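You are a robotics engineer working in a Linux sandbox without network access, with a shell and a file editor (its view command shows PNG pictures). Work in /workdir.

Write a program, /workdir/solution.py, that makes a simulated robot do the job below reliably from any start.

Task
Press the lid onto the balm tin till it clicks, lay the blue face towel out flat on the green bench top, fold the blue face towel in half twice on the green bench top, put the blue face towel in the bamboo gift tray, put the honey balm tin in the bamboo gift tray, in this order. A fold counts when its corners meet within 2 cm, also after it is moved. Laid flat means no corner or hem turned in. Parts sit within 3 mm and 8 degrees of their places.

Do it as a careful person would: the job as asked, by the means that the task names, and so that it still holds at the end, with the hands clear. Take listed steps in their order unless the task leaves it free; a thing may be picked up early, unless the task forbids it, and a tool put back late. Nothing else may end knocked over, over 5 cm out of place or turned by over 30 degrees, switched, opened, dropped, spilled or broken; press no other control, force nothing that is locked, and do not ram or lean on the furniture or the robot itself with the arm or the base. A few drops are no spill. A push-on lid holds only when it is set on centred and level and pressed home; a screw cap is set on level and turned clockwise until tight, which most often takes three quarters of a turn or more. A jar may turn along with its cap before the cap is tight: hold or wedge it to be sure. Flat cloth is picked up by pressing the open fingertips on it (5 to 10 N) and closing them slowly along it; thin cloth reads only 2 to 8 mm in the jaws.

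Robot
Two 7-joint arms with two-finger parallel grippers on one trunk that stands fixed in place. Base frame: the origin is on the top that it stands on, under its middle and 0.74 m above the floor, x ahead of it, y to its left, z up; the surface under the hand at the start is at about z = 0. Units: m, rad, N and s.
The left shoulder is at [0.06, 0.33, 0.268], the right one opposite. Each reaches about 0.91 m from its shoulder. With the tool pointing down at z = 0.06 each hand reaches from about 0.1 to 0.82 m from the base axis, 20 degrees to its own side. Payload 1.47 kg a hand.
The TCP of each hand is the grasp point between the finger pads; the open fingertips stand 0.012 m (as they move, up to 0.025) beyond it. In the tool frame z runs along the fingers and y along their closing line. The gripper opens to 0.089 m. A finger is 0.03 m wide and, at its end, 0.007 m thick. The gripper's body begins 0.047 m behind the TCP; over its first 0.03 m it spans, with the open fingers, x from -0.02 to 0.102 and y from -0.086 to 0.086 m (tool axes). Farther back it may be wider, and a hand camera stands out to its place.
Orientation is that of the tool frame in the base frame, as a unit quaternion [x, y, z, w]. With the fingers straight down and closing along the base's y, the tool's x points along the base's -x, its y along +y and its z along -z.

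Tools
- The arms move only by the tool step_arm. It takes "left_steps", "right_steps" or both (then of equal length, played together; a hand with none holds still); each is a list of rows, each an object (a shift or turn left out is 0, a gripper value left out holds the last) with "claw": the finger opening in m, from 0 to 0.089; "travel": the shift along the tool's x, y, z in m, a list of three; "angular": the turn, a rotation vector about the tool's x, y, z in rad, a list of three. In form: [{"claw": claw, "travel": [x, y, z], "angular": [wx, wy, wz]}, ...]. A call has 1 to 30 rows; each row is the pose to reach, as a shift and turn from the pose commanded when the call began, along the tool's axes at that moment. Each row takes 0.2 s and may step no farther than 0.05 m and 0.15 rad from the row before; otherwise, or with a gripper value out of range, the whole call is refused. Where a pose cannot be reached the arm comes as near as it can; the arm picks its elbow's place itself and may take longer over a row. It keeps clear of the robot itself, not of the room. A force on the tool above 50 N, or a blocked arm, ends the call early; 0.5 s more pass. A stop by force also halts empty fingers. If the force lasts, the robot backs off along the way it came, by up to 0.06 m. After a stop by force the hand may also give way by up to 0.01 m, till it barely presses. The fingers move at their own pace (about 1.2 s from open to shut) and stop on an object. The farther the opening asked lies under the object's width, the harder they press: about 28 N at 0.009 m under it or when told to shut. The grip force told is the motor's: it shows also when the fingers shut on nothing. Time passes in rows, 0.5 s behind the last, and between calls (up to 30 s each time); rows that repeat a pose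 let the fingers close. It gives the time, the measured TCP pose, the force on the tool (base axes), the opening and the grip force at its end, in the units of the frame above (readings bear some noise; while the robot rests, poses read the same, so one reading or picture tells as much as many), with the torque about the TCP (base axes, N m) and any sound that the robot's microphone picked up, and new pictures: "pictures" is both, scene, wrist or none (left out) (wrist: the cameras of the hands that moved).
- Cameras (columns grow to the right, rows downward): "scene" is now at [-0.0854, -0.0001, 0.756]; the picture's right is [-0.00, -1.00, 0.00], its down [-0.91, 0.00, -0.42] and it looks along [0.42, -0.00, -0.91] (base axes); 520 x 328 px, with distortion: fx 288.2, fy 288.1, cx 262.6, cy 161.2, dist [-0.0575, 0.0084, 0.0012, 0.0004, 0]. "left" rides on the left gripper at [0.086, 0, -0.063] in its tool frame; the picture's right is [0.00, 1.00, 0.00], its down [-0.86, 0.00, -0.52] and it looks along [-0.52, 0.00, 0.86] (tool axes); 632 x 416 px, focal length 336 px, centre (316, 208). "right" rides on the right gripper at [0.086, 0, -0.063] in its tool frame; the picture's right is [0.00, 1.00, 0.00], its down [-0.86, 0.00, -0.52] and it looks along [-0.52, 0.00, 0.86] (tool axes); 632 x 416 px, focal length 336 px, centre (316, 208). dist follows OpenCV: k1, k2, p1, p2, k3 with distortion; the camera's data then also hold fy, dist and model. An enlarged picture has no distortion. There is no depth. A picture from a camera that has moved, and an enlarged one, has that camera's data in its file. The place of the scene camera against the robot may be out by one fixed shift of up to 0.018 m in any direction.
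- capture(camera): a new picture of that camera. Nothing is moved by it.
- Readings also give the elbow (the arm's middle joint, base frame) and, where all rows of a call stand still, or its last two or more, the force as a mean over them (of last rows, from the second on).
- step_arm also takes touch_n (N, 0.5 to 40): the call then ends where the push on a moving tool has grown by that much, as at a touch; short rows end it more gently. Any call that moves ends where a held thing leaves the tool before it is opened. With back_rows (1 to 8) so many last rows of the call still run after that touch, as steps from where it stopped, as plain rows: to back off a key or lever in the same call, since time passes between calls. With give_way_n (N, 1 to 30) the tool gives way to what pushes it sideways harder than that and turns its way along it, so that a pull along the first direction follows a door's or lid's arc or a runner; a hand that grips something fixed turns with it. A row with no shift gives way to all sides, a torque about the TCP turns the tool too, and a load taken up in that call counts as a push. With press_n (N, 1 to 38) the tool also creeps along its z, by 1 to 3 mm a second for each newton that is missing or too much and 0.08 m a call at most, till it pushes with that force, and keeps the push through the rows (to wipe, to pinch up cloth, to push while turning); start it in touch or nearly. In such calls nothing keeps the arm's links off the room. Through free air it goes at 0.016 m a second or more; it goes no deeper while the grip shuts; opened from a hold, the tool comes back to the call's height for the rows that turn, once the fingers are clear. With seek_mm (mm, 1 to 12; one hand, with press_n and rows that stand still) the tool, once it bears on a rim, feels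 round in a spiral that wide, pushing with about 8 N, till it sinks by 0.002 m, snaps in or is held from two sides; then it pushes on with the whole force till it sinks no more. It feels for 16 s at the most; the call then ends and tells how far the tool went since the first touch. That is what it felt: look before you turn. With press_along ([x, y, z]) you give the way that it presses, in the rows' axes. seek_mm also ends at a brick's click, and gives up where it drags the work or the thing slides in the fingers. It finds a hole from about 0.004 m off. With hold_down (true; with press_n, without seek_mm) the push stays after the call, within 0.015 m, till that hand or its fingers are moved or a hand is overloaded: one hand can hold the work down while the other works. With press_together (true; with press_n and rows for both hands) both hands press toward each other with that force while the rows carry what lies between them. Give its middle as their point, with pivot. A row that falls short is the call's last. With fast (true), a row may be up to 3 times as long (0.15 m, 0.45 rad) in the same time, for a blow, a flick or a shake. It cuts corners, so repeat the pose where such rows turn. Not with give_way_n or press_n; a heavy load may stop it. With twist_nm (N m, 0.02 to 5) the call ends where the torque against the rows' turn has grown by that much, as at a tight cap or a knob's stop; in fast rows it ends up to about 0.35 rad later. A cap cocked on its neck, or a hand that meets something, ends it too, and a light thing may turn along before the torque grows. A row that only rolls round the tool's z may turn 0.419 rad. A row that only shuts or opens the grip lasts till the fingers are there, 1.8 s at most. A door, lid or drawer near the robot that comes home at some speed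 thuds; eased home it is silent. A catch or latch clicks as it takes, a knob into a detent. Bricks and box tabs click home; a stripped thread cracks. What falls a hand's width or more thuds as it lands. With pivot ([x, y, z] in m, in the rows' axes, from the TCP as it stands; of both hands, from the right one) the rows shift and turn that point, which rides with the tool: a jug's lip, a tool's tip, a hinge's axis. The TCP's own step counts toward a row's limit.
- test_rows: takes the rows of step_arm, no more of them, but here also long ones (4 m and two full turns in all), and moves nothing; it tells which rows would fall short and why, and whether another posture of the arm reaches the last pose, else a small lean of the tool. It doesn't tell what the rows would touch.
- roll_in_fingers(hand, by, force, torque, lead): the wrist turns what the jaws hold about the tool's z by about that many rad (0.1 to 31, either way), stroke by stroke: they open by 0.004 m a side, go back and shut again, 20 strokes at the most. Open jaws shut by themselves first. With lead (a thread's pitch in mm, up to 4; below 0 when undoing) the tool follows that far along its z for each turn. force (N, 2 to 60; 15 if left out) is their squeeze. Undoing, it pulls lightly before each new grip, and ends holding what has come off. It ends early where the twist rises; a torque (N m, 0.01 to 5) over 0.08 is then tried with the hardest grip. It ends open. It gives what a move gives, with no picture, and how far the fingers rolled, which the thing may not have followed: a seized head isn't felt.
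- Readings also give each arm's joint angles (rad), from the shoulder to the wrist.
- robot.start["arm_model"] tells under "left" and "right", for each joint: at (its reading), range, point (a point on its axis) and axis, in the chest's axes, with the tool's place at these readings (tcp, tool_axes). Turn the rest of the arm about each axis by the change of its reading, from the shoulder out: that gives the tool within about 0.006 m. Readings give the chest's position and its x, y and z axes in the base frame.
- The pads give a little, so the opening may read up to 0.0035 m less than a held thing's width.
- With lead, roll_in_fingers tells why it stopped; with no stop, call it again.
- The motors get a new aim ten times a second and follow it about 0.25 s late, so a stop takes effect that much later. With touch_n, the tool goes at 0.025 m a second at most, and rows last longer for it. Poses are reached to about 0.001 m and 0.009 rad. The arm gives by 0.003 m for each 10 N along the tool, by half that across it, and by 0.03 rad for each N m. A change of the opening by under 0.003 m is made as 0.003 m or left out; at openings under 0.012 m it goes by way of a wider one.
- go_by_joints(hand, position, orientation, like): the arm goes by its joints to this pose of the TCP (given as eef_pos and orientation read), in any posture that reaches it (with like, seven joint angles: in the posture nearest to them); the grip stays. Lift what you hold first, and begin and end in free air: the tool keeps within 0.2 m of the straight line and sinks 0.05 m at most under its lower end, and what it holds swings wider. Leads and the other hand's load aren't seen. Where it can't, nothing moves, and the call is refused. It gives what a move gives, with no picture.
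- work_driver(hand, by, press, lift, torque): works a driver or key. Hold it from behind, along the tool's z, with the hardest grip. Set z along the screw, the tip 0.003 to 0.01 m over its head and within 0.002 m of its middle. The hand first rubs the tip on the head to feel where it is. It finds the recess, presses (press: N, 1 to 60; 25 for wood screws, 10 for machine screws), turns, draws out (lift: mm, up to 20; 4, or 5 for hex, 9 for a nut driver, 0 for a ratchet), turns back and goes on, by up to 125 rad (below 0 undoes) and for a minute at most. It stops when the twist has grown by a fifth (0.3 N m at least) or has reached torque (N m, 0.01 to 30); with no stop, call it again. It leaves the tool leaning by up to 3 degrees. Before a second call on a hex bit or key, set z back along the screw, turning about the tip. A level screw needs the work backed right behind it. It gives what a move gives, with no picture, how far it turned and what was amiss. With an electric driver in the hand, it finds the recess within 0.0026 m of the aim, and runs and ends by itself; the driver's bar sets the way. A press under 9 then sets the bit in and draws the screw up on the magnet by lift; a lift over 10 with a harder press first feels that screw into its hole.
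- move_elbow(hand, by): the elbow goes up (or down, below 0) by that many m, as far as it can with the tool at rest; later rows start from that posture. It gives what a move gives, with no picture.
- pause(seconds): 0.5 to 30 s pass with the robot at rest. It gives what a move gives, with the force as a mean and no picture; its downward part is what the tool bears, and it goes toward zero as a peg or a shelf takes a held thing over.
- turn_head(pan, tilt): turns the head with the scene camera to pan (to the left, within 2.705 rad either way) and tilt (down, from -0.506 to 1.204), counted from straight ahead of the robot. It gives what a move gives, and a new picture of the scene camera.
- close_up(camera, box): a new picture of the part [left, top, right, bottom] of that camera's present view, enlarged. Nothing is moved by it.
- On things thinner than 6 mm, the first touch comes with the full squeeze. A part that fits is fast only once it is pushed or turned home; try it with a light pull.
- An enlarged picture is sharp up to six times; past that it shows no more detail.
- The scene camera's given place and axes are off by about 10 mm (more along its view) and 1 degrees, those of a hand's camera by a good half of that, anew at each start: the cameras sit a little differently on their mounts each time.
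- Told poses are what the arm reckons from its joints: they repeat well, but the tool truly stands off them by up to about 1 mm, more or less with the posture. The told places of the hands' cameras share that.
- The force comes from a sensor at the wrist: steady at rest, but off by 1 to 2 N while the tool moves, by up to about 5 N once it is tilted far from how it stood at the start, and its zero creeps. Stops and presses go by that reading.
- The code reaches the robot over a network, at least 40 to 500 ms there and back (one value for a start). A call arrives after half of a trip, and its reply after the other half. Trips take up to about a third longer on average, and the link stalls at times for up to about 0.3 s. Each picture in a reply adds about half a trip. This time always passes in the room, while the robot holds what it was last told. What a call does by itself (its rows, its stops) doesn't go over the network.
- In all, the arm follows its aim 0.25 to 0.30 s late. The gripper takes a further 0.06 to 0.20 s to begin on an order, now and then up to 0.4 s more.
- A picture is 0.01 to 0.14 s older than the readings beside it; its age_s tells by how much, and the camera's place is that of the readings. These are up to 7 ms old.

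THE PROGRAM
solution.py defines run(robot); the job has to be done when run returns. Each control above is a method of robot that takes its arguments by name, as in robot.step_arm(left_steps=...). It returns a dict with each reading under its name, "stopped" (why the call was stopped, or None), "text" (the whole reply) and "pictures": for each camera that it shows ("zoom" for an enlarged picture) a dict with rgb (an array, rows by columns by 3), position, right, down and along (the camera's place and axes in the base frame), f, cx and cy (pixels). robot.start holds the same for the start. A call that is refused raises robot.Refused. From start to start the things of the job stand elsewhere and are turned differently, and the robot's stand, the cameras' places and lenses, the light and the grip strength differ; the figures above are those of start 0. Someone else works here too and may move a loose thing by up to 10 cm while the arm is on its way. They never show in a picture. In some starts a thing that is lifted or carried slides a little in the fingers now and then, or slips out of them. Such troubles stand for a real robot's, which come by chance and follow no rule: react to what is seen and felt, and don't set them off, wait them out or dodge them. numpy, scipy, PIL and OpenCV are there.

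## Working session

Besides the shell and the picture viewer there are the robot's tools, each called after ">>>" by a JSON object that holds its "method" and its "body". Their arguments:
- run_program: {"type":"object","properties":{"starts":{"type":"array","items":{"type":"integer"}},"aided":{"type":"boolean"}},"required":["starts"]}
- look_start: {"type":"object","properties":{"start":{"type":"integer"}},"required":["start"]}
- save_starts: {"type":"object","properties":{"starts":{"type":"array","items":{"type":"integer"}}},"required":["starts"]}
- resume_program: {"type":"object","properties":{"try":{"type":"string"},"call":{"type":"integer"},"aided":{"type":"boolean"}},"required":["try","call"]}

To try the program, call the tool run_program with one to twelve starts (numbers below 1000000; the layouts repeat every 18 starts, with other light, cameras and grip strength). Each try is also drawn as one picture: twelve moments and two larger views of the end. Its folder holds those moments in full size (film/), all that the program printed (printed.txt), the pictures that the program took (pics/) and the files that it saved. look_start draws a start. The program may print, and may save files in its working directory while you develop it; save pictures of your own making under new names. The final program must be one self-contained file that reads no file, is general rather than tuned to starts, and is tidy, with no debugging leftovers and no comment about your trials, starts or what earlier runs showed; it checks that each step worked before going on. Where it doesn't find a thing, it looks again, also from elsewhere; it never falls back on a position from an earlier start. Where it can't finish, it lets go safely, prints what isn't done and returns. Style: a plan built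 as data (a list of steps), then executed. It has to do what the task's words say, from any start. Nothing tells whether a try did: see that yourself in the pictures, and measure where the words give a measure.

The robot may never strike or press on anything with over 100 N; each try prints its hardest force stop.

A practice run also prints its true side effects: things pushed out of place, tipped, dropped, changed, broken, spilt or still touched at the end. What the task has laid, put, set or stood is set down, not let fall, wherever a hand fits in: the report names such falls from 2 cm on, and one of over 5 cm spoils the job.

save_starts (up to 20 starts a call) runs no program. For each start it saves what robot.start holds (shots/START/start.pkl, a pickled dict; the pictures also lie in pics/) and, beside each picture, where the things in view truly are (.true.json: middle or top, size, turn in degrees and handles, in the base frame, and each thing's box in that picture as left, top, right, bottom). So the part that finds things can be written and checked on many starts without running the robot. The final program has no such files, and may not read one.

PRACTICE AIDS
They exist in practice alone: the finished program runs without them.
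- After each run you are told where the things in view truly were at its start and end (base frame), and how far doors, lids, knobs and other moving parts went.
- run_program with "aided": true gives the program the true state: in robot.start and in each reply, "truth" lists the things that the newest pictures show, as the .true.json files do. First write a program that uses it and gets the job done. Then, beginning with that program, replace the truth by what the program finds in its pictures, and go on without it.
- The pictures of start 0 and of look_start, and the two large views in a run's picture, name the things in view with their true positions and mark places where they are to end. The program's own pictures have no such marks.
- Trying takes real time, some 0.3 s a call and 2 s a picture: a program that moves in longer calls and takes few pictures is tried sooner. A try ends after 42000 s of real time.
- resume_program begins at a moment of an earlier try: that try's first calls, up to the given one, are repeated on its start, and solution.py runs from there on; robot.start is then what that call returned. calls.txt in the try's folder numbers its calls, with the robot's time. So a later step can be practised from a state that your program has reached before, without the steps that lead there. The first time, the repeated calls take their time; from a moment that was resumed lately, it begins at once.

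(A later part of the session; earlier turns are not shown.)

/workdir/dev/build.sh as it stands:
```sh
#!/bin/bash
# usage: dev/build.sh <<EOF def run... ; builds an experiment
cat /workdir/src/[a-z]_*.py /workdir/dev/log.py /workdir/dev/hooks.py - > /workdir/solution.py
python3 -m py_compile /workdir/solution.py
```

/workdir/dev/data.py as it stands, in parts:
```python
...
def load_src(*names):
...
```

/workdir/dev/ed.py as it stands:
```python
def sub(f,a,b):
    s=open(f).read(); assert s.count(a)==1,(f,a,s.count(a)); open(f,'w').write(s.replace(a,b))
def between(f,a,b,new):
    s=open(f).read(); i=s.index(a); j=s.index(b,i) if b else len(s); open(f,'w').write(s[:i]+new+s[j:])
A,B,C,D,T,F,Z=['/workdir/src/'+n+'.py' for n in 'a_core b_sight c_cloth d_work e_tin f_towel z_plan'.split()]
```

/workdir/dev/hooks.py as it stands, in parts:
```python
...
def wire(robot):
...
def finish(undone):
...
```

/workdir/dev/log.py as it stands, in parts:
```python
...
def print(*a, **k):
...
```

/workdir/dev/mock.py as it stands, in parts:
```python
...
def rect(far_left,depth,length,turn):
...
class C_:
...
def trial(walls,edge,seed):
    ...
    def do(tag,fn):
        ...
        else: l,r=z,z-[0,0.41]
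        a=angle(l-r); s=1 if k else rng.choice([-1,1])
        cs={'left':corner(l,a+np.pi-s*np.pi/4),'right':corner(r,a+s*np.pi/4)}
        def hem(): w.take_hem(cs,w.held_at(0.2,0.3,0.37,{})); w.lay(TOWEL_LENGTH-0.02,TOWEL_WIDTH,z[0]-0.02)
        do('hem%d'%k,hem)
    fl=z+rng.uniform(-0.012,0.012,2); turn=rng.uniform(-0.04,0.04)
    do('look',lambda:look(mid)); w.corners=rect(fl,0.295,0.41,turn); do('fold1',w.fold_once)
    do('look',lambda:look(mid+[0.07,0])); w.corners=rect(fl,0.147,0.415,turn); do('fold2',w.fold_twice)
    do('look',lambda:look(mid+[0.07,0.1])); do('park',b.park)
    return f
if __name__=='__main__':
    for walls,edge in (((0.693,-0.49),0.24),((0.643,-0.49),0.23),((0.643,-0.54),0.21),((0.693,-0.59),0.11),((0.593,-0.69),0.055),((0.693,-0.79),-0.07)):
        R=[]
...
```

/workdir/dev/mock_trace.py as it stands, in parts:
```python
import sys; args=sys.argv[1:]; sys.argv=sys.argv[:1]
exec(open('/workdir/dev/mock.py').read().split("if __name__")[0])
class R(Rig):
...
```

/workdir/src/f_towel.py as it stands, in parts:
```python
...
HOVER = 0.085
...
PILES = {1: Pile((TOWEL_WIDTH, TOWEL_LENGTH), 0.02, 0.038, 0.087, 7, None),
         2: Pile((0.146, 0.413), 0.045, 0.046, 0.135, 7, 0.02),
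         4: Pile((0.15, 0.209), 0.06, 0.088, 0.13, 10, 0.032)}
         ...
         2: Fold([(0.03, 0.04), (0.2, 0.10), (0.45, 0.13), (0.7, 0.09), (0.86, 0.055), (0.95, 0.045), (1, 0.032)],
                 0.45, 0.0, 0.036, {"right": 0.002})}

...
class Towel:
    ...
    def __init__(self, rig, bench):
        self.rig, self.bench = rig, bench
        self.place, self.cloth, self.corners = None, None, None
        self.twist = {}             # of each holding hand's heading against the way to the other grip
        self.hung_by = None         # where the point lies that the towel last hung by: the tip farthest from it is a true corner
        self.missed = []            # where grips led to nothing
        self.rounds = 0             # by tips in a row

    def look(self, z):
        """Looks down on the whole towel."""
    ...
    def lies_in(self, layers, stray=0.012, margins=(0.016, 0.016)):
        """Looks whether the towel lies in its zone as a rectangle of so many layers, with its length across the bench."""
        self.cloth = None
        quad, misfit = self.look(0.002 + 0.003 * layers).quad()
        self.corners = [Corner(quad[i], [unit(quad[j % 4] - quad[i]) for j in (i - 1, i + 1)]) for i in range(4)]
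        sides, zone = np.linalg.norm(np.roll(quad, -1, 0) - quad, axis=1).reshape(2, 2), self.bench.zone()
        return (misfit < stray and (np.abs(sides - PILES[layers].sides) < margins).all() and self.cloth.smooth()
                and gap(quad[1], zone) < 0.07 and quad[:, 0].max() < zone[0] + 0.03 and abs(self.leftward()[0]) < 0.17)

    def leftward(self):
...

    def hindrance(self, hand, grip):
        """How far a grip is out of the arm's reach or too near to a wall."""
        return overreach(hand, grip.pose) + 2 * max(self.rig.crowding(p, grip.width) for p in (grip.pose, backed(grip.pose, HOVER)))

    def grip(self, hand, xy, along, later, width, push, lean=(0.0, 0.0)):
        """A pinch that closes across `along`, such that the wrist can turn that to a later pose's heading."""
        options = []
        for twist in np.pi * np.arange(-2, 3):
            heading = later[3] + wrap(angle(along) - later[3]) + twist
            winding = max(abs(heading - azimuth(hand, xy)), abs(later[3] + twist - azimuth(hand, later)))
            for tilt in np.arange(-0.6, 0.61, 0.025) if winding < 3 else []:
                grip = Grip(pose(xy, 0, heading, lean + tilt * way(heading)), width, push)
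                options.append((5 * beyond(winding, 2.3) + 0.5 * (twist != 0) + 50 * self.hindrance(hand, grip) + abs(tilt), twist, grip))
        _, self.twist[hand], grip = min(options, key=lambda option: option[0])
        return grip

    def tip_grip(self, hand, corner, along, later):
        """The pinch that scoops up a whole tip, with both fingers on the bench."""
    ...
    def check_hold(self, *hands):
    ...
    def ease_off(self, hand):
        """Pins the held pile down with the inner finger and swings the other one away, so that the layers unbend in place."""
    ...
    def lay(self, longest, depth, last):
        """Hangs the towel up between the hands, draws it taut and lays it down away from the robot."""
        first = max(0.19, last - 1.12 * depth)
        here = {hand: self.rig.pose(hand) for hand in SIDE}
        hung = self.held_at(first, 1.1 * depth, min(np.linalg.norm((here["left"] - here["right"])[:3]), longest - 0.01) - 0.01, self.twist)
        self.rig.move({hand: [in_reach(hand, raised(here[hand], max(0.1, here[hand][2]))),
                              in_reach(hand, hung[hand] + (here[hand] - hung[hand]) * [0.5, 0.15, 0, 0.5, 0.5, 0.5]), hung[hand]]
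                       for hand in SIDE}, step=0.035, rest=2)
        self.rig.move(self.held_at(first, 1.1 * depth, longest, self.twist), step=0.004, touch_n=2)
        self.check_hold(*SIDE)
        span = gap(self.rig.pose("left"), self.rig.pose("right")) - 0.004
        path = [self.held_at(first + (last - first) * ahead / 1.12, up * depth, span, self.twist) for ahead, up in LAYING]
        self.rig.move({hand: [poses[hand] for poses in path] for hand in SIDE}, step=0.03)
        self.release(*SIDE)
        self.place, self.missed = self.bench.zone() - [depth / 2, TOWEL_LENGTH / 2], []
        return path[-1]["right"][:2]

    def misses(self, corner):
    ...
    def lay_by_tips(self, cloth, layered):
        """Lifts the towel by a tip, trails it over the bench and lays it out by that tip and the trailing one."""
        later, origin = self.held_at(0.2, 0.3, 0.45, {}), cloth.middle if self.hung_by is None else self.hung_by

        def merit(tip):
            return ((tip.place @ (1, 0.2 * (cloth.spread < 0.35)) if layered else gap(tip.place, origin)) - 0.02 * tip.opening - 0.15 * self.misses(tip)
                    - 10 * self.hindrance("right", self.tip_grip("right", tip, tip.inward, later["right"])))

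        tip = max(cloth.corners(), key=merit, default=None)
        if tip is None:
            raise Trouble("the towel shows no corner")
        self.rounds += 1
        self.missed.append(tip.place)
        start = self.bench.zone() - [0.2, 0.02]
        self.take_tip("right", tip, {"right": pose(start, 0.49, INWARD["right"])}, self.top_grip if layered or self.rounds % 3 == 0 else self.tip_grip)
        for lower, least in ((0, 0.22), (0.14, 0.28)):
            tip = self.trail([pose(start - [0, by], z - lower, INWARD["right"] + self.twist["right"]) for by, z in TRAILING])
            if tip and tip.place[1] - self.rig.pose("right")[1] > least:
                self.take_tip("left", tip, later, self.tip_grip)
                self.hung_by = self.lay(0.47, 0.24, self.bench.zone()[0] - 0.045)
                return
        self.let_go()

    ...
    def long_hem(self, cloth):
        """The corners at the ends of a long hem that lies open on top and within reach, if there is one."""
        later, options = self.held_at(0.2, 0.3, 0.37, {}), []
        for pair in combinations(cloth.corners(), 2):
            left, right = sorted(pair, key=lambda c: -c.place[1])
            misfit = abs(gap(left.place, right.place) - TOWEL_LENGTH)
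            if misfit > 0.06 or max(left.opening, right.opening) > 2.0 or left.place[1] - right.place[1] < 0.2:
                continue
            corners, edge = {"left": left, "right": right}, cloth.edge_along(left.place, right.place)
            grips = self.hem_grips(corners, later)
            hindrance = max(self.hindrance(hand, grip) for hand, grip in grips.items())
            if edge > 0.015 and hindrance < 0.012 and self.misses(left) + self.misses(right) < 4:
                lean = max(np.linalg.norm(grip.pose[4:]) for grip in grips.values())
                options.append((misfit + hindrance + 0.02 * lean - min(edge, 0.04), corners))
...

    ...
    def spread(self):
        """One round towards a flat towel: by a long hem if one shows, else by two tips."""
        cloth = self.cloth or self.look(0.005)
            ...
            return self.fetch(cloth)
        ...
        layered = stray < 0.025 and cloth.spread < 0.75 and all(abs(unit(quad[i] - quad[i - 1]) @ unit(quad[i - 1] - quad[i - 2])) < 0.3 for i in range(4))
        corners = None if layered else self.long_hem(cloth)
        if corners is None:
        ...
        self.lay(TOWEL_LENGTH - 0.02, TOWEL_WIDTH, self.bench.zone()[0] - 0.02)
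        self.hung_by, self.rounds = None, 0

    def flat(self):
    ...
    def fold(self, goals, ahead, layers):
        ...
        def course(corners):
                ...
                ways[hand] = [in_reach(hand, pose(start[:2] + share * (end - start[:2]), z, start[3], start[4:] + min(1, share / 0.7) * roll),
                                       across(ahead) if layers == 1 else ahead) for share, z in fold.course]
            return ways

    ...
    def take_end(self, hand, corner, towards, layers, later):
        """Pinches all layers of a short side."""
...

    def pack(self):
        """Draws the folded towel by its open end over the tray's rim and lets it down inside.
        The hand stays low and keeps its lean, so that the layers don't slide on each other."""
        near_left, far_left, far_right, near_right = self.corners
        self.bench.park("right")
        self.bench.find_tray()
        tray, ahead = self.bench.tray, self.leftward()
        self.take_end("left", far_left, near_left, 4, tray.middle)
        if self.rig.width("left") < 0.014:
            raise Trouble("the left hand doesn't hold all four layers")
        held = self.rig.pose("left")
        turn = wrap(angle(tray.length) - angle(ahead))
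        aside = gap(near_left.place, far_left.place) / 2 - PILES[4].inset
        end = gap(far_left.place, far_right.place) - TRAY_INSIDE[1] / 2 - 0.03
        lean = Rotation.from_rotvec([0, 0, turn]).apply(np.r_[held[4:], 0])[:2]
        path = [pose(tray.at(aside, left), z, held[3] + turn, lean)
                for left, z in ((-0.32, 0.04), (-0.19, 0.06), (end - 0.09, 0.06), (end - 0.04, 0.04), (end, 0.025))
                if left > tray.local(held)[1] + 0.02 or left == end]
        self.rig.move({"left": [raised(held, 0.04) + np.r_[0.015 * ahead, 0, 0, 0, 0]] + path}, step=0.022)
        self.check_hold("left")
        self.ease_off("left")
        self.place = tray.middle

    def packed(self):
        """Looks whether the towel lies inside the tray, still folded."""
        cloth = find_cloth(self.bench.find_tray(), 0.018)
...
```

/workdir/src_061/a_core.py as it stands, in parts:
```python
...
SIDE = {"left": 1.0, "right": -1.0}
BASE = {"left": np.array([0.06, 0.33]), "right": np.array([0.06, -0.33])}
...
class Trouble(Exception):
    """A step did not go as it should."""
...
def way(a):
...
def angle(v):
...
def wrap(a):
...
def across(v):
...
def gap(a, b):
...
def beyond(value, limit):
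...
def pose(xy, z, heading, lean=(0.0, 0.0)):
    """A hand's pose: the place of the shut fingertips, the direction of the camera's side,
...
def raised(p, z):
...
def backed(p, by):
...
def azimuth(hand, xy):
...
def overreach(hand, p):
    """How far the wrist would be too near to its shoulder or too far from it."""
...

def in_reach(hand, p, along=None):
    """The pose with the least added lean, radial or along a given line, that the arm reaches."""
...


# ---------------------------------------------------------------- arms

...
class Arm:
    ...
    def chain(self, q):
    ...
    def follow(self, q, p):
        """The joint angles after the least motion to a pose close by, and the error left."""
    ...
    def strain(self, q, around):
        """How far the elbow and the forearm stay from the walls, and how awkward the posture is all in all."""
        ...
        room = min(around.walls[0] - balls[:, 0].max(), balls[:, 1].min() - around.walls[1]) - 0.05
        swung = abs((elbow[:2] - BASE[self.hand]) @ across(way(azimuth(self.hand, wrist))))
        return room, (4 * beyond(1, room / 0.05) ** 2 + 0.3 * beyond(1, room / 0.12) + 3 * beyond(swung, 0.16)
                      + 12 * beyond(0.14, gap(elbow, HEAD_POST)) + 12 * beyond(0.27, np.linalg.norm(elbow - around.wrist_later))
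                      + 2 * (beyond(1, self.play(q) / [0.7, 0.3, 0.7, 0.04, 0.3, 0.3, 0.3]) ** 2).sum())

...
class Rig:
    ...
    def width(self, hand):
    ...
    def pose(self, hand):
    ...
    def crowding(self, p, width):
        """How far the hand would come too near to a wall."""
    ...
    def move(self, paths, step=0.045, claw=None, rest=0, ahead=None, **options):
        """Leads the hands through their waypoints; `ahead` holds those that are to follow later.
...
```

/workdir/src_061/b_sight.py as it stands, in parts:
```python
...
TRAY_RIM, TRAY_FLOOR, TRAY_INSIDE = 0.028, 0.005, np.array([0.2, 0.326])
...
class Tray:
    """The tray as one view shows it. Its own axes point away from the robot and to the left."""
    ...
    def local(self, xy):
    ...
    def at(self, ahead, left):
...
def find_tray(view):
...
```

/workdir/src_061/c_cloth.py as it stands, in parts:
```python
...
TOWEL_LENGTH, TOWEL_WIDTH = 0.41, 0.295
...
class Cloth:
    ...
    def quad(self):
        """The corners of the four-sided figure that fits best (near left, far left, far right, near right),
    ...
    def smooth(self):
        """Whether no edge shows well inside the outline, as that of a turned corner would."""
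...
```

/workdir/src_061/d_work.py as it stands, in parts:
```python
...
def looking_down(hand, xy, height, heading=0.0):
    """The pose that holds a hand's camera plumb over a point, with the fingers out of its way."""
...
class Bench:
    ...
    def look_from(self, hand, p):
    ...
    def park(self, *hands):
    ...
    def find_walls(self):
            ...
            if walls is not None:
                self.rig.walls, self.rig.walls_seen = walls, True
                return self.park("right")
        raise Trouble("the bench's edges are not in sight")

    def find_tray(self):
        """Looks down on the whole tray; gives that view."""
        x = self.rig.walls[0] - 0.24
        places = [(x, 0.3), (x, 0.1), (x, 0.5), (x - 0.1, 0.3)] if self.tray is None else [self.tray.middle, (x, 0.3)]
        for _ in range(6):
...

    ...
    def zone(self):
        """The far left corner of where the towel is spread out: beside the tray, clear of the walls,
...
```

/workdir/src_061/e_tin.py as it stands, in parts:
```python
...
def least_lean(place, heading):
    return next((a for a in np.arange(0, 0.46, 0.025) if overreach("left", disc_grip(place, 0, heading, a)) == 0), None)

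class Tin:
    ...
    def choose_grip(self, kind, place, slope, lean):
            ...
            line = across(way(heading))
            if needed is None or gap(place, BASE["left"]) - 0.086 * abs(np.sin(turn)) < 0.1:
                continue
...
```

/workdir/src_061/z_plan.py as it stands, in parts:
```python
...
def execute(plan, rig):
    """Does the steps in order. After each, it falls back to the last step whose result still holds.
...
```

```bash
cd /workdir; cat > dev/t_replay.py <<'EOF'
import json,numpy as np,sys
sys.path.insert(0,'/workdir/dev')
from data import *
ns=load_src(); exec(open('/workdir/dev/log.py').read().split('import builtins')[0],ns)
np.set_printoptions(precision=3,suppress=True,linewidth=200)
arms={h:ns['Arm'](ns['_MODEL'],h) for h in ('left','right')}
run,lo,hi,wall=sys.argv[1],int(sys.argv[2]),int(sys.argv[3]),float(sys.argv[4])
S=ns['Surroundings'](np.array([0.69,wall]),np.ones(3),np.ones(3))
for l in open(run+'/rows.jsonl'):
    t=json.loads(l)
    if lo<=t['n']<=hi and 'right' in t['rows']:
        q=np.array(t['q0']['right']); a=arms['right']; print(t['n'],'q0',q)
        for p in t['rows']['right']:
            q,e=a.follow(q,np.array(p)); print('    ',np.array(p),q,'room %.3f strain %.2f'%a.strain(q,S),'e %.4f'%e)
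        q=np.array(t['q1']['right']); print('   real',q,'room %.3f strain %.2f'%a.strain(q,S))
EOF
python3 dev/t_replay.py runs/061_start129 135 145 -0.493
```

```text
135 q0 [-2.403 -0.618  2.309  2.077  0.834  0.73  -2.813]
     [ 0.574 -0.349  0.037  2.169  0.064  0.075] [-2.35  -0.555  2.238  2.079  0.753  0.78  -2.757] room 0.091 strain 0.07 e 0.0000
     [ 0.574 -0.349  0.068  2.169  0.064  0.075] [-2.297 -0.493  2.169  2.073  0.674  0.832 -2.702] room 0.087 strain 0.08 e 0.0000
     [ 0.574 -0.349  0.1    2.169  0.064  0.075] [-2.244 -0.433  2.101  2.055  0.595  0.888 -2.647] room 0.083 strain 0.09 e 0.0000
     [ 0.555 -0.343  0.125  2.135  0.061  0.07 ] [-2.1   -0.319  1.982  2.113  0.477  0.898 -2.527] room 0.083 strain 0.09 e 0.0001
   real [-2.091 -0.339  1.972  2.115  0.496  0.902 -2.546] room 0.085 strain 0.09
136 q0 [-2.091 -0.339  1.972  2.115  0.496  0.902 -2.546]
     [ 0.536 -0.336  0.15   2.102  0.057  0.066] [-1.862 -0.182  1.778  2.162  0.316  0.913 -2.368] room 0.074 strain 0.12 e 0.0000
     [ 0.516 -0.33   0.175  2.069  0.054  0.062] [-1.503 -0.334  1.382  2.179  0.467  1.03  -2.438] room 0.096 strain 0.06 e 0.0029
     [ 0.497 -0.324  0.2    2.036  0.05   0.058] [-1.324 -0.416  1.181  2.194  0.502  1.124 -2.426] room 0.105 strain 0.04 e 0.0000
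     [ 0.478 -0.318  0.225  2.003  0.046  0.054] [-1.23  -0.513  1.054  2.198  0.539  1.229 -2.42 ] room 0.114 strain 0.01 e 0.0002
     [ 0.459 -0.311  0.25   1.969  0.043  0.05 ] [-1.167 -0.597  0.958  2.192  0.555  1.332 -2.402] room 0.123 strain 0.00 e 0.0001
     [ 0.44  -0.305  0.275  1.936  0.039  0.046] [-1.122 -0.668  0.877  2.178  0.559  1.432 -2.377] room 0.131 strain 0.00 e 0.0000
     [ 0.421 -0.299  0.3    1.903  0.036  0.041] [-1.088 -0.728  0.806  2.155  0.554  1.529 -2.347] room 0.138 strain 0.03 e 0.0000
     [ 0.402 -0.293  0.325  1.87   0.032  0.037] [-1.063 -0.777  0.743  2.123  0.543  1.624 -2.315] room 0.146 strain 0.06 e 0.0000
     [ 0.367 -0.291  0.325  1.81   0.026  0.03 ] [-1.018 -0.885  0.669  2.194  0.543  1.685 -2.29 ] room 0.153 strain 0.13 e 0.0000
     [ 0.333 -0.289  0.325  1.75   0.019  0.022] [-0.979 -0.989  0.602  2.256  0.532  1.751 -2.261] room 0.159 strain 0.24 e 0.0000
     [ 0.298 -0.287  0.325  1.69   0.013  0.015] [-0.946 -1.091  0.539  2.31   0.509  1.821 -2.229] room 0.165 strain 0.32 e 0.0000
     [ 0.264 -0.285  0.325  1.631  0.006  0.007] [-0.919 -1.189  0.478  2.355  0.477  1.896 -2.196] room 0.171 strain 0.34 e 0.0000
     [ 0.23  -0.283  0.325  1.571  0.     0.   ] [-0.897 -1.284  0.418  2.389  0.437  1.974 -2.161] room 0.177 strain 0.32 e 0.0000
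     [ 0.23  -0.283  0.325  1.571  0.     0.   ] [-0.897 -1.284  0.418  2.389  0.437  1.974 -2.161] room 0.177 strain 0.32 e 0.0000
     [ 0.23  -0.283  0.325  1.571  0.     0.   ] [-0.897 -1.284  0.418  2.389  0.437  1.974 -2.161] room 0.177 strain 0.32 e 0.0000
   real [-1.908  0.119  1.915  2.203 -0.093  0.93  -2.019] room -0.004 strain 4.99
141 q0 [-2.595  0.045  2.581  2.203  0.019  0.929 -2.103]
     [ 0.518 -0.331  0.168  2.078  0.05   0.038] [-2.596  0.045  2.58   2.202  0.018  0.928 -2.104] room 0.020 strain 2.10 e 0.0000
   real [-2.595  0.045  2.58   2.203  0.019  0.927 -2.105] room 0.020 strain 2.10
143 q0 [-2.595  0.045  2.58   2.203  0.019  0.927 -2.103]
     [ 0.511 -0.33   0.169  2.078  0.049  0.037] [-2.593  0.069  2.584  2.224  0.001  0.927 -2.088] room 0.017 strain 2.46 e 0.0001
   real [-2.59   0.07   2.578  2.227  0.002  0.923 -2.089] room 0.017 strain 2.48
```

```bash
cd /workdir; cat > dev/t_sing.py <<'EOF'
import json,numpy as np,sys,glob
sys.path.insert(0,'/workdir/dev')
from data import *
ns=load_src(); exec(open('/workdir/dev/log.py').read().split('import builtins')[0],ns)
np.set_printoptions(precision=2,suppress=True,linewidth=200)
arms={h:ns['Arm'](ns['_MODEL'],h) for h in ('left','right')}
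R=[]
for run in sys.argv[1:]:
    for l in open(run+'/rows.jsonl'):
        t=json.loads(l)
        if t['touch']: continue
        for h,rows in t['rows'].items():
            a=arms[h]; q=np.array(t['q0'][h]); m=9; jump=0
            for p in rows:
                q2,e=a.follow(q,np.array(p)); jump=max(jump,np.abs(q2-q).max()); q=q2; m=min(m,np.hypot(q[1],np.cos(q[2])))
            q1=np.array(t['q1'][h]); R.append((m,np.linalg.norm(a.chain(q)[2][3]-a.chain(q1)[2][3]),jump,h=='right',t['n'],int(run.split('start')[1])))
R=np.array(R)
for h in (0,1):
  for lo,hi in ((0,.2),(.2,.3),(.3,.4),(.4,.5),(.5,.6),(.6,.8),(.8,9)):
    s=R[(R[:,0]>=lo)&(R[:,0]<hi)&(R[:,3]==h)]
    if len(s): print('LR'[h],lo,hi,len(s),'elbow err mm: median %.0f p90 %.0f max %.0f'%(1000*np.median(s[:,1]),1000*np.percentile(s[:,1],90),1000*s[:,1].max()),'jump max %.2f'%s[:,2].max())
print(R[R[:,1]>0.03])
EOF
python3 dev/t_sing.py runs/061_* runs/048_*
```

```text
L 0 0.2 23 elbow err mm: median 7 p90 17 max 313 jump max 0.43
L 0.2 0.3 49 elbow err mm: median 5 p90 13 max 25 jump max 0.50
L 0.3 0.4 51 elbow err mm: median 6 p90 11 max 191 jump max 0.56
L 0.4 0.5 58 elbow err mm: median 5 p90 10 max 109 jump max 0.31
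L 0.5 0.6 96 elbow err mm: median 4 p90 9 max 345 jump max 0.27
L 0.6 0.8 247 elbow err mm: median 2 p90 7 max 178 jump max 0.25
L 0.8 9 1095 elbow err mm: median 2 p90 4 max 81 jump max 0.25
R 0 0.2 3 elbow err mm: median 7 p90 8 max 8 jump max 0.42
R 0.2 0.3 34 elbow err mm: median 5 p90 11 max 359 jump max 0.45
R 0.3 0.4 56 elbow err mm: median 6 p90 11 max 15 jump max 0.60
R 0.4 0.5 42 elbow err mm: median 7 p90 8 max 11 jump max 0.29
R 0.5 0.6 59 elbow err mm: median 4 p90 10 max 15 jump max 0.34
R 0.6 0.8 147 elbow err mm: median 2 p90 9 max 67 jump max 0.33
R 0.8 9 730 elbow err mm: median 2 p90 6 max 210 jump max 0.27
[[  0.89   0.05   0.08   1.    79.   126.  ]
 [  0.66   0.18   0.12   0.   136.   129.  ]
 [  0.27   0.36   0.4    1.   136.   129.  ]
 [  0.88   0.05   0.11   0.    55.   134.  ]
 [  1.     0.16   0.07   1.   206.   134.  ]
 [  0.53   0.35   0.1    0.   319.   134.  ]
 [  1.8    0.04   0.09   0.   320.   134.  ]
 [  1.     0.16   0.07   1.    67.   138.  ]
 [  1.23   0.04   0.13   1.   130.   138.  ]
 [  0.88   0.08   0.1    1.   133.   138.  ]
 [  1.17   0.21   0.07   1.    76.   140.  ]
 [  0.77   0.05   0.09   1.   150.   142.  ]
 [  0.89   0.05   0.11   0.    34.   152.  ]
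 [  0.12   0.31   0.4    0.   191.   152.  ]
 [  0.12   0.31   0.43   0.   225.   152.  ]
 [  0.99   0.14   0.06   1.    71.   110.  ]
 [  1.07   0.18   0.08   1.    69.   112.  ]
 [  0.88   0.06   0.1    1.   159.   112.  ]
 [  0.9    0.04   0.09   1.    71.   113.  ]
 [  0.8    0.07   0.09   1.   148.   113.  ]
 [  0.92   0.08   0.1    0.    36.   116.  ]
 [  0.88   0.03   0.1    0.   104.   116.  ]
 [  1.25   0.08   0.12   1.   197.   116.  ]
 [  0.89   0.06   0.1    1.   200.   116.  ]
 [  0.3    0.19   0.56   0.   233.   116.  ]
 [  0.49   0.11   0.11   0.   327.   116.  ]
 [  0.77   0.06   0.09   1.   149.   118.  ]
 [  1.11   0.19   0.07   1.    65.   120.  ]
 [  0.89   0.06   0.1    1.   129.   120.  ]
 [  1.05   0.17   0.07   1.    67.   122.  ]
 [  1.15   0.21   0.07   1.    76.   123.  ]
 [  1.12   0.2    0.08   1.    78.   125.  ]
 [  0.87   0.06   0.1    1.   167.   125.  ]]
```

```bash
cd /workdir; python3 dev/t_replay.py runs/048_start120 65 65 -0.493; python3 dev/t_replay.py runs/061_start140 76 76 -0.544; python3 dev/t_replay.py runs/061_start134 206 206 -0.69;  python3 dev/t_replay.py runs/061_start142 150 150 -0.49; grep -h '"n": 65' runs/048_start120/state.jsonl | cut -c1-900
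```

```text
65 q0 [-0.836 -1.218  1.021  2.915  0.925  1.407 -0.499]
     [ 0.268 -0.3    0.068 -0.124 -0.087  0.009] [-0.844 -1.181  1.086  2.934  0.976  1.36  -0.517] room 0.162 strain 0.42 e 0.0000
     [ 0.266 -0.301  0.051 -0.117 -0.099  0.012] [-0.86  -1.139  1.157  2.948  1.031  1.309 -0.538] room 0.161 strain 0.47 e 0.0000
     [ 0.265 -0.301  0.036 -0.117 -0.099  0.012] [-0.866 -1.109  1.223  2.963  1.091  1.261 -0.548] room 0.162 strain 0.48 e 0.0000
     [ 0.263 -0.301  0.021 -0.117 -0.099  0.012] [-0.88  -1.074  1.296  2.974  1.156  1.21  -0.562] room 0.163 strain 0.52 e 0.0000
     [ 0.263 -0.301  0.021 -0.117 -0.099  0.012] [-0.88  -1.074  1.296  2.974  1.156  1.21  -0.562] room 0.163 strain 0.52 e 0.0000
   real [-0.414 -0.555  0.719  3.044  0.607  0.731 -0.171] room 0.116 strain 0.01
76 q0 [-0.648 -1.204  1.026  2.89   0.944  1.541 -0.08 ]
     [ 0.23  -0.231  0.067 -0.351 -0.189  0.069] [-0.635 -1.192  1.087  2.917  1.005  1.503 -0.076] room 0.248 strain 0.32 e 0.0000
     [ 0.227 -0.229  0.05  -0.358 -0.187  0.07 ] [-0.623 -1.176  1.153  2.942  1.073  1.463 -0.071] room 0.250 strain 0.31 e 0.0000
     [ 0.224 -0.228  0.035 -0.358 -0.187  0.07 ] [-0.617 -1.157  1.218  2.961  1.134  1.424 -0.075] room 0.251 strain 0.31 e 0.0000
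     [ 0.222 -0.227  0.021 -0.358 -0.187  0.07 ] [-0.618 -1.133  1.288  2.975  1.2    1.384 -0.082] room 0.253 strain 0.31 e 0.0000
     [ 0.222 -0.227  0.021 -0.358 -0.187  0.07 ] [-0.618 -1.133  1.288  2.975  1.2    1.384 -0.082] room 0.253 strain 0.31 e 0.0000
   real [-0.099 -0.559  0.688  3.042  0.688  0.827  0.293] room 0.139 strain 0.00
206 q0 [-0.737 -1.101  1.038  2.937  0.696  1.204  1.958]
     [ 0.26  -0.344  0.07  -2.412 -0.121 -0.228] [-0.735 -1.077  1.084  2.957  0.726  1.167  1.965] room 0.364 strain 0.26 e 0.0000
     [ 0.257 -0.346  0.058 -2.413 -0.13  -0.233] [-0.737 -1.05   1.13   2.975  0.756  1.128  1.971] room 0.363 strain 0.25 e 0.0004
     [ 0.255 -0.349  0.043 -2.413 -0.13  -0.233] [-0.755 -1.003  1.187  2.995  0.801  1.06   1.964] room 0.360 strain 0.23 e 0.0000
     [ 0.253 -0.353  0.029 -2.413 -0.13  -0.233] [-0.781 -0.951  1.25   3.012  0.848  0.987  1.954] room 0.358 strain 0.22 e 0.0000
     [ 0.253 -0.353  0.029 -2.413 -0.13  -0.233] [-0.781 -0.951  1.25   3.012  0.848  0.987  1.954] room 0.358 strain 0.22 e 0.0000
   real [-0.344 -0.572  0.604  3.068  0.161  0.735  2.438] room 0.300 strain 0.00
150 q0 [-0.609 -0.932  0.897  2.944  0.853  0.986 -2.086]
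     [ 0.321 -0.294  0.072  1.63   0.086  0.012] [-0.64  -0.861  0.938  2.947  0.885  0.913 -2.118] room 0.152 strain 0.10 e 0.0000
     [ 0.326 -0.298  0.059  1.635  0.086  0.015] [-0.677 -0.785  0.981  2.947  0.915  0.836 -2.152] room 0.150 strain 0.07 e 0.0000
     [ 0.327 -0.298  0.044  1.635  0.086  0.015] [-0.703 -0.71   1.04   2.953  0.956  0.752 -2.169] room 0.151 strain 0.03 e 0.0000
     [ 0.328 -0.297  0.029  1.635  0.086  0.015] [-0.741 -0.624  1.106  2.953  0.994  0.659 -2.188] room 0.153 strain 0.00 e 0.0000
     [ 0.328 -0.297  0.029  1.635  0.086  0.015] [-0.741 -0.624  1.106  2.953  0.994  0.659 -2.188] room 0.153 strain 0.00 e 0.0000
   real [-0.555 -0.49   0.888  2.981  0.778  0.529 -2.035] room 0.126 strain 0.00
{"n": 65, "name": "step_arm", "opts": {}, "rows": 5, "stopped": null, "state": {"clock": 128.4, "left_eef_pos": [0.3611, 0.4617, 0.2744], "left_orientation": [0.979, 0.202, -0.001, 0.002], "left_wrist_force": [0.1, 0.0, 0.0], "left_ft_torque": [0.01, 0.01, 0.01], "left_width": 0.0889, "left_gripper_force": 0.1, "left_joint angles": [-0.66, -0.52, 0.201, 2.381, 0.108, 1.278, -0.11], "left_elbow": [-0.0132, 0.26, 0.548], "right_eef_pos": [0.2659, -0.2996, 0.0452], "right_orientation": [0.997, -0.059, -0.05, -0.006], "right_wrist_force": [0.0, -0.3, 0.1], "right_ft_torque": [0.03, 0.02, 0.0], "right_width": 0.0801, "right_gripper_force": 0.1, "right_joint angles": [-0.414, -0.555, 0.719, 3.044, 0.607, 0.731, -0.171], "right_elbow": [-0.037, -0.25, 0.5381]}}
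```

```bash
cd /workdir; python3 dev/rounds.py runs/04[1-8]_* runs/061_* 2>&1 | grep "|" | sed -E 's/(\|F )+\|?F?//' | cut -c1-200
```

```text
041_start54 | tip8c L6c .42 | hem OK 
041_start55 | tip7c L7c .43 | hem .01 | hem OK 
041_start56 | tip7c L6c .58 | hem OK  top3cc L6c .56 | hem OK
041_start57 | tip7c .34 | tip8 .29 | tip7c .38 | tip7c L6c .63 | hem OK 
041_start58 | tip8c L6c .42 | hem .97 | hem OK 
041_start60 | tip8c L6c .43 | hem .98 | hem OK  top4c L8c .60 | ! .60 | ! .59
041_start61 | tip10c L4c .43 | hem .94 | hem .92 | hem .97 | hem OK  ! .56
041_start62 | tip11 .30 | tip6c .25 | tip6 L5c .57 | hem .94 | hem OK 
041_start63 | tip7c L6c .49 | hem .96 | hem OK  ! .27 | top4cc L6c .57 | hem OK
041_start66 | tip7c L6c .41 | hem OK  top6c L7c .55 | hem .84 | hem OK
041_start68 | tip8c L6c .42 | hem .00 | hem OK |F
041_start70 | tip7c L6c .43 | hem OK  top6c L6c .58 | hem .75 | hem OK
042_start72 | tip8c L6c .55 | hem .66 | ! .66 | hem .65 | hem .62 | hem .83 | hem .85 | hem OK  top5cc L6c .58
042_start74 | tip7c L6c .46 | hem OK 
042_start75 | tip8c L9c .43 | hem .99 | hem OK  top4cc L4c .52 | hem ! ! ! OK |F |F | top4c L6c .56 | hem OK
042_start76 | tip8c L6c .43 | hem OK 
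042_start77 | tip7c L6c .46 | hem OK  top6 L11c .57 | hem OK |F |F | top7c .42 | tip8cc ! ! ! | ! ! ! | ! ! ! | ! ! !
042_start80 | tip12 ! .30 | tip10cc .20 | tip11c .25 | tip9c .26 | tip16c .30 | ! .30 | tip6c L5c .57 | hem .99 | hem OK 
042_start81 | tip7c L6c .43 | hem OK  top4c L6c .56 | hem OK |F |F | top5c L5c .56 | hem OK
042_start82 | tip9c .39 | tip8 ! ! ! | ! ! ! | ! ! ! | ! ! ! | ! ! ! | ! ! ! | ! ! ! | ! ! !
042_start84 | tip7c L6c .35 | hem .90 | hem ! ! ! OK  top8c L8cc .45 | top7 .33 | tip10cc L6c .57 | hem .99 | hem OK |F |F | top5c ! .22
042_start85 | tip7c L6c .44 | hem .59 | hem OK  top6c .43 | tip6c L5c .59 | hem OK |F | top4 ! .48 | hem .51 | top7 .35
042_start86 | tip7c ! ! ! | ! ! ! | ! ! ! | ! ! ! | ! ! ! | ! ! ! | ! ! ! | ! ! ! | ! ! !
042_start87 | tip8c L6c .49 | hem OK  top5c ! .40 | top8c .39 | tip11c .42 | tip11 .36 | tip8c ! .42 | tip7 .31 | tip8cc L7c .53
044_start55 
045_start100 | tip9c L6c .37 | hem .97 | hem OK 
045_start101 | tip7c L6c .44 | hem .97 | hem OK 
045_start103 | tip7c L6c .49 | hem OK 
045_start105 | tip7c L5c .50 | hem OK 
045_start106 | tip7c L6c .42 | hem OK 
045_start107 | tip7c L5c .48 | hem OK 
045_start90 | tip7c L5c .35 | tip7c L7c .60 | hem OK 
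045_start91 | tip7c L6c .42 | hem OK 
045_start93 | tip7c .36 | tip8 ! ! ! | ! ! ! | ! ! ! | ! ! ! | ! ! ! | ! ! ! | ! ! !
045_start95 | tip8c L7c .47 | hem .99 | hem OK 
045_start96 | tip7c L6c .43 | hem .97 | hem OK 
045_start98 | tip11 .30 | tip10cc .24 | tip10c .27 | tip7c .36 | tip8c .31 | tip8c .27 | tip11 .26 | tip11cc L6c .58
048_start110 | tip7c L6c .47 | hem OK 
048_start111 | tip7c L6c .58 | tip5c L6c .56 | hem .99 | hem OK 
048_start112 | tip7c L6c .42 | hem .01 | hem OK 
048_start113 | tip8c L6c .44 | hem OK 
048_start114 | tip7c L6c .42 | hem .99 | hem OK 
048_start116 | tip11 ! ! .19 | top8c ! ! .19 | top11c ! ! .16 | tip20cc ! .18 | tip7c L8c .61 | hem .96 | hem .92 | hem OK 
048_start117 | tip8c L7c .42 | hem OK 
048_start118 | tip8c L6c .46 | hem OK 
048_start120 | tip7c L6c .45 | hem OK 
048_start122 | tip7c L6c .44 | hem .99 | hem OK 
048_start123 | tip7c L6c .49 | hem OK 
048_start125 | tip8c L6c .44 | hem .99 | hem OK 
061_start126 | tip8c L6c .42 | hem OK 
061_start127 | tip7c L6c .41 | hem .98 | hem OK  top5c L5c .55 | hem OK |F
061_start129 | tip7c L5c .58 | hem ! ! .56 | hem .68 | ! ! .69 | top7c L8c .42 | hem .48 | hem .71 | top7 L9cc .37
061_start132 | tip7c L5c .58 | hem OK 
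061_start133 | tip14c .22 | tip8c L6c .40 | hem .36 | hem .39 | hem .43 | hem .49 | hem .56 | hem .97
061_start134 | tip12 L7c .44 | hem .42 | hem .36 | hem .43 | hem .69 | hem .99 | hem OK 
061_start138 | tip7c L6c .42 | hem OK 
061_start139 | tip8c L6c .43 | hem .99 | hem OK 
061_start140 | tip7c L6c .44 | hem .98 | hem .00 | hem OK 
061_start142 | tip7c L6c .43 | hem OK 
061_start152 | tip12 L4c .45 | hem .42 | hem .42 | hem .45 | hem .45 | hem .46 | hem .46 | hem .44
```

```bash
cd /workdir; python3 - <<'EOF'
exec(open('/workdir/dev/ed.py').read())
sub(T,'np.arange(0, 0.46, 0.025)','np.arange(0, 0.58, 0.025)')
sub(T,'0.086 * abs(np.sin(turn)) < 0.1:','0.086 * abs(np.sin(turn)) < 0.088:')
sub(A,'''        swung = abs((elbow[:2] - BASE[self.hand]) @ across(way(azimuth(self.hand, wrist))))
''','''        swung = abs((elbow[:2] - BASE[self.hand]) @ across(way(azimuth(self.hand, wrist))))
        singular = beyond(1, np.hypot(q[1], np.cos(q[2])) / 0.55)
''')
sub(A,'+ 3 * beyond(swung, 0.16)\n','+ 3 * beyond(swung, 0.16) + 3 * singular ** 2\n')
sub(D,'''                self.rig.walls, self.rig.walls_seen = walls, True
                return self.park("right")''','''                self.rig.walls, self.rig.walls_seen = walls, True
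                return''')
sub(D,'''        """Looks down on the whole tray; gives that view."""
''','''        """Looks down on the whole tray; gives that view."""
        self.park("right")
''')
sub(F,'''        self.rounds = 0             # by tips in a row
''','''        self.tip_rounds, self.hem_rounds = 0, 0     # in a row
''')
sub(F,'''        self.rounds += 1
''','''        self.tip_rounds, self.hem_rounds = self.tip_rounds + 1, 0
''')
sub(F,'self.rounds % 3 == 0','self.tip_rounds % 3 == 0')
sub(F,'''        """One round towards a flat towel: by a long hem if one shows, else by two tips."""''','''        """One round towards a flat towel: by a long hem if one shows and hems have been of use so far, else by two tips."""''')
sub(F,'corners = None if layered else self.long_hem(cloth)','corners = None if layered or cloth.spread < 0.3 + 0.2 * self.hem_rounds else self.long_hem(cloth)')
sub(F,'''        self.hung_by, self.rounds = None, 0
''','''        self.tip_rounds, self.hem_rounds = 0, self.hem_rounds + 1
''')
sub(F,'''                self.hung_by = self.lay(0.47, 0.24, self.bench.zone()[0] - 0.045)
                return
''','''                return self.lay(0.47, 0.24, self.bench.zone()[0] - 0.045)
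''')
sub(F,'''        self.place, self.missed = self.bench.zone() - [depth / 2, TOWEL_LENGTH / 2], []
        return path[-1]["right"][:2]
''','''        self.place, self.hung_by, self.missed = self.bench.zone() - [depth / 2, TOWEL_LENGTH / 2], path[-1]["right"][:2], []
''')
sub(F,'''        sides, zone = np.linalg.norm(np.roll(quad, -1, 0) - quad, axis=1).reshape(2, 2), self.bench.zone()
        return (misfit < stray and (np.abs(sides - PILES[layers].sides) < margins).all() and self.cloth.smooth()
                and gap(quad[1], zone) < 0.07 and quad[:, 0].max() < zone[0] + 0.03 and abs(self.leftward()[0]) < 0.17)''',
'''        sides, inside = np.linalg.norm(np.roll(quad, -1, 0) - quad, axis=1).reshape(2, 2), self.bench.zone() - quad
        return (misfit < stray and (np.abs(sides - PILES[layers].sides) < margins).all() and self.cloth.smooth() and abs(self.leftward()[0]) < 0.17
                and (inside > (-0.04, -0.06)).all() and (inside < (TOWEL_WIDTH + 0.06, TOWEL_LENGTH + 0.06)).all())''')
sub(F,'0.45, 0.0, 0.036, {"right": 0.002}','0.45, 0.0, 0.033, {"right": 0.002}')
between(F,'    def pack(self):','    def packed(self):','''    def pack(self):
        """Draws the folded towel over the tray's rim and lets it down inside. It is held by its crease,
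        so that all layers trail straight behind the hand, which stays low."""
        near_left, far_left, far_right, _ = self.corners
        self.bench.find_tray()
        tray, ahead = self.bench.tray, self.leftward()
        hand = "left" if overreach("left", pose((near_left.place + far_left.place) / 2, 0, 0)) < 0.015 else "right"
        self.bench.park(*SIDE.keys() - {hand})
        self.take_end(hand, far_left, near_left, 4, tray.middle)
        if self.rig.width(hand) < 0.012:
            raise Trouble(f"the {hand} hand doesn't hold all four layers")
        held = self.rig.pose(hand)
        turn = wrap(angle(tray.length) - angle(ahead))
        aside = gap(near_left.place, far_left.place) / 2 - PILES[4].inset
        end = gap(far_left.place, far_right.place) - TRAY_INSIDE[1] / 2 - 0.03
        lean = Rotation.from_rotvec([0, 0, turn]).apply(np.r_[held[4:], 0])[:2]
        path = [in_reach(hand, pose(tray.at(aside, left), z, held[3] + turn, lean))
                for left, z in ((-0.32, 0.04), (-0.19, 0.06), (end - 0.09, 0.06), (end - 0.04, 0.04), (end, 0.025))
                if left > tray.local(held)[1] + 0.04]
        self.rig.move({hand: [raised(held, 0.03) + np.r_[0.015 * ahead, 0, 0, 0, 0]] + path}, step=0.022)
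        self.check_hold(hand)
        self.ease_off(hand)
        self.place = tray.middle

''')
EOF
grep -n "self.rounds\|hem_rounds" src/f_towel.py; python3 - <<'EOF'
exec(open('/workdir/dev/ed.py').read())
sub('/workdir/dev/mock.py','''    do('look',lambda:look(mid+[0.07,0.1])); do('park',b.park)''','''    do('look',lambda:look(mid+[0.07,-0.1])); w.corners=rect(fl-[0,0.205],0.148,0.207,turn)
    tr=Tray.__new__(Tray); tr.middle=np.array([walls[0]-0.23+rng.uniform(-0.015,0.015),edge+0.17]); tr.length=way(np.pi/2+rng.uniform(-0.15,0.15)); tr.axes=np.array([-across(tr.length),tr.length]); tr.right_edge=edge; b.tray=tr
    def ft(): b.park('right'); b.look_from('left',looking_down('left',tr.middle,0.46))
    b.find_tray=ft; w0=rig.width; rig.width=lambda h:max(w0(h),0.017)
    do('pack',w.pack); do('packed',ft); do('park',b.park)''')
sub('/workdir/dev/mock.py','((0.693,-0.79),-0.07))','((0.693,-0.79),-0.07),((0.693,-0.69),0.03))')
EOF
(python3 dev/mock.py 0 3 > v/mock_a.txt 2>&1 &) ; python3 dev/mock.py 3 6; sleep 5; cat v/mock_a.txt
```

```text
53:        self.tip_rounds, self.hem_rounds = 0, 0     # in a row
234:        self.tip_rounds, self.hem_rounds = self.tip_rounds + 1, 0
293:        corners = None if layered or cloth.spread < 0.3 + 0.2 * self.hem_rounds else self.long_hem(cloth)
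299:        self.tip_rounds, self.hem_rounds = 0, self.hem_rounds + 1
(0.693, -0.49) min room 0.027 post 0.052 other 0.284 mean room,post,calls,gbj,held,cpu [  0.04   0.08   0.29 118.    42.67  13.33   7.66]
(0.643, -0.49) min room 0.036 post 0.075 other 0.253 mean room,post,calls,gbj,held,cpu [  0.06   0.08   0.29 115.    26.     8.     8.54]
(0.643, -0.54) min room 0.041 post 0.118 other 0.307 mean room,post,calls,gbj,held,cpu [  0.05   0.13   0.35 104.67  15.67   4.67   6.62]
(0.693, -0.59) min room 0.043 post 0.127 other 0.305 mean room,post,calls,gbj,held,cpu [  0.05   0.15   0.32 104.67  16.     2.     6.37]
   (0.593, -0.69) 3 room 0.061 fold2 1 ['fold2: the right hand would come too near to a wall']
(0.593, -0.69) min room 0.023 post 0.085 other 0.234 mean room,post,calls,gbj,held,cpu [  0.04   0.09   0.25 113.33  31.     6.67   7.41]
(0.693, -0.79) min room 0.066 post 0.128 other 0.232 mean room,post,calls,gbj,held,cpu [  0.07   0.13   0.26 109.    25.33   8.     6.66]
(0.693, -0.69) min room 0.071 post 0.128 other 0.265 mean room,post,calls,gbj,held,cpu [  0.07   0.13   0.29 105.67  14.33   2.33   5.64]
(0.693, -0.49) min room 0.029 post 0.062 other 0.245 mean room,post,calls,gbj,held,cpu [  0.04   0.07   0.29 117.    36.67   9.     7.82]
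(0.643, -0.49) min room 0.040 post 0.066 other 0.265 mean room,post,calls,gbj,held,cpu [  0.06   0.1    0.3  110.    29.67   8.67   7.62]
(0.643, -0.54) min room 0.042 post 0.080 other 0.275 mean room,post,calls,gbj,held,cpu [  0.04   0.11   0.34 105.33  19.     7.67   6.84]
(0.693, -0.59) min room 0.046 post 0.134 other 0.306 mean room,post,calls,gbj,held,cpu [  0.05   0.15   0.34 104.    17.33   2.67   5.89]
   (0.593, -0.69) 1 room 0.059 fold2 1 ['fold2: the right hand would come too near to a wall']
   (0.593, -0.69) 2 room 0.056 fold2 1 ['fold2: the right hand would come too near to a wall']
(0.593, -0.69) min room 0.042 post 0.086 other 0.216 mean room,post,calls,gbj,held,cpu [  0.05   0.11   0.24 111.67  26.33   6.33   6.07]
(0.693, -0.79) min room 0.059 post 0.123 other 0.252 mean room,post,calls,gbj,held,cpu [  0.07   0.13   0.27 108.33  29.67  11.33   6.38]
(0.693, -0.69) min room 0.080 post 0.118 other 0.293 mean room,post,calls,gbj,held,cpu [  0.08   0.12   0.31 106.    18.67   1.67   5.73]
```

```bash
cd /workdir; python3 - <<'EOF'
exec(open('/workdir/dev/ed.py').read())
between(A,'def in_reach(hand, p, along=None):','# ---------------------------------------------------------------- arms','''def in_reach(hand, p, along=None, hindrance=overreach):
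    """The pose with the least added lean, radial or along a given line, that the arm reaches."""
    along = way(azimuth(hand, p)) if along is None else along
    options = [p + np.r_[0, 0, 0, 0, along * a] for a in np.arange(-0.6, 0.61, 0.025)]
    return min(options, key=lambda option: 50 * hindrance(hand, option) + np.linalg.norm(option - p))


''')
between(F,'    def hindrance(self, hand, grip):','    def grip(self','''    def hindrance(self, hand, p, width=0.02):
        """How far a pose is out of the arm's reach, or too near to a wall for the hand to come and go."""
        return overreach(hand, p) + 2 * max(self.rig.crowding(there, width) for there in (p, backed(p, HOVER)))

''')
sub(F,'50 * self.hindrance(hand, grip) + abs(tilt)','50 * self.hindrance(hand, *grip[:2]) + abs(tilt)')
sub(F,'''self.hindrance("right", self.tip_grip("right", tip, tip.inward, later["right"])))''','''self.hindrance("right", *self.tip_grip("right", tip, tip.inward, later["right"])[:2]))''')
sub(F,'max(self.hindrance(hand, grip) for hand, grip in grips.items())','max(self.hindrance(hand, *grip[:2]) for hand, grip in grips.items())')
sub(F,'across(ahead) if layers == 1 else ahead) for share','across(ahead), self.hindrance) for share')
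EOF
(python3 dev/mock.py 0 2 > v/mock_a.txt 2>&1 &) ; python3 dev/mock.py 2 4; sleep 5; cat v/mock_a.txt; cat dev/tin_run.py; dev/build.sh < dev/tin_run.py; echo 'dict()' > dev/queue.txt; sed -n 36,41p runs/061_start137/calls.txt
```

```text
(0.693, -0.49) min room 0.027 post 0.070 other 0.301 mean room,post,calls,gbj,held,cpu [  0.04   0.07   0.31 121.    36.5    9.5    8.82]
(0.643, -0.49) min room 0.036 post 0.075 other 0.281 mean room,post,calls,gbj,held,cpu [  0.05   0.1    0.29 115.5   28.5    7.5    7.69]
(0.643, -0.54) min room 0.041 post 0.131 other 0.368 mean room,post,calls,gbj,held,cpu [  0.04   0.14   0.37 103.    10.     4.     5.48]
(0.693, -0.59) min room 0.043 post 0.171 other 0.336 mean room,post,calls,gbj,held,cpu [  0.04   0.17   0.35 105.    15.     3.     5.41]
(0.593, -0.69) min room 0.043 post 0.091 other 0.216 mean room,post,calls,gbj,held,cpu [  0.05   0.11   0.22 109.    23.     4.5    5.69]
(0.693, -0.79) min room 0.067 post 0.129 other 0.252 mean room,post,calls,gbj,held,cpu [  0.07   0.13   0.26 109.    22.5    9.     6.33]
(0.693, -0.69) min room 0.075 post 0.127 other 0.293 mean room,post,calls,gbj,held,cpu [  0.08   0.13   0.29 106.    13.5    1.5    5.62]
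(0.693, -0.49) min room 0.029 post 0.062 other 0.245 mean room,post,calls,gbj,held,cpu [  0.03   0.08   0.28 118.    34.5    6.5    9.43]
(0.643, -0.49) min room 0.040 post 0.066 other 0.265 mean room,post,calls,gbj,held,cpu [  0.06   0.09   0.3  111.5   31.     8.5    7.51]
(0.643, -0.54) min room 0.042 post 0.080 other 0.275 mean room,post,calls,gbj,held,cpu [  0.05   0.1    0.32 106.5   22.5   10.     6.29]
(0.693, -0.59) min room 0.050 post 0.134 other 0.306 mean room,post,calls,gbj,held,cpu [  0.06   0.14   0.33 104.5   17.     2.5    5.22]
(0.593, -0.69) min room 0.042 post 0.086 other 0.225 mean room,post,calls,gbj,held,cpu [  0.05   0.1    0.25 111.5   32.5    8.5    6.32]
(0.693, -0.79) min room 0.059 post 0.123 other 0.270 mean room,post,calls,gbj,held,cpu [  0.07   0.12   0.28 108.5   30.5   10.5    5.95]
(0.693, -0.69) min room 0.082 post 0.118 other 0.301 mean room,post,calls,gbj,held,cpu [  0.09   0.12   0.32 106.    19.     1.5    5.21]
def run(robot):
    r, plan, b, t, w = wire(robot)
    t.fast = True
    finish(execute([plan[0]] + plan[-2:], r))
36 69.2 s step_arm
37 71.1 s step_arm
38 73.7 s step_arm
39 74.0 s capture
40 76.8 s step_arm
41 77.0 s capture
```

```bash
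cd /workdir; cat > dev/lid_run.py <<'EOF'
def run(robot):
    r, plan, b, t, w = wire(robot)
    finish(execute(plan[:5], r))
EOF
dev/build.sh < dev/lid_run.py
```

```text
(no output)
```

>>> {"method": "resume_program", "body": {"try": "061_start137", "call": 40, "aided": true}}

```text
start 137: the program ran to its end; ended at 201 s after 65 calls; force stops 0; side effects: none; picture: runs/064_start137/film.png
truly, at the start (base frame, m): balm tin lid middle [0.2, 0.346, 0.012], turned -168.0 degrees; blue face towel middle [0.423, -0.347, 0.021], its own corners [[0.429, -0.239, 0.017], [0.511, -0.291, 0.003], [0.494, -0.311, 0.015], [0.277, -0.379, 0.003]], 26% lying open; green bench top top [0.314, 0.005, 0.0], turned -90.0 degrees; bamboo gift tray inside top [0.476, 0.315, 0.005], turned -9.0 degrees; honey balm tin middle [0.252, 0.222, 0.022], turned -105.0 degrees; bamboo gift tray middle [0.476, 0.315, 0.014], turned -9.0 degrees; balm board middle [0.257, 0.3, 0.005], turned -90.0 degrees
truly, at the end (base frame, m): balm tin lid middle [0.33, 0.54, 0.022], turned -121.0 degrees; blue face towel middle [0.423, -0.347, 0.021], its own corners [[0.429, -0.239, 0.017], [0.511, -0.291, 0.003], [0.494, -0.311, 0.015], [0.277, -0.379, 0.003]], 26% lying open; green bench top top [0.314, 0.005, 0.0], turned -90.0 degrees; bamboo gift tray inside top [0.476, 0.315, 0.005], turned -9.0 degrees; honey balm tin middle [0.33, 0.54, 0.013], turned -66.0 degrees; balm board middle [0.257, 0.3, 0.005], turned -90.0 degrees; bamboo gift tray middle [0.476, 0.315, 0.014], turned -9.0 degrees
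undone 0 spread 250/250 alarms [(14, 'stopped in row 5 (left hand): the held thing left the tool; the commanded pose is now the ', [])] real 147
```

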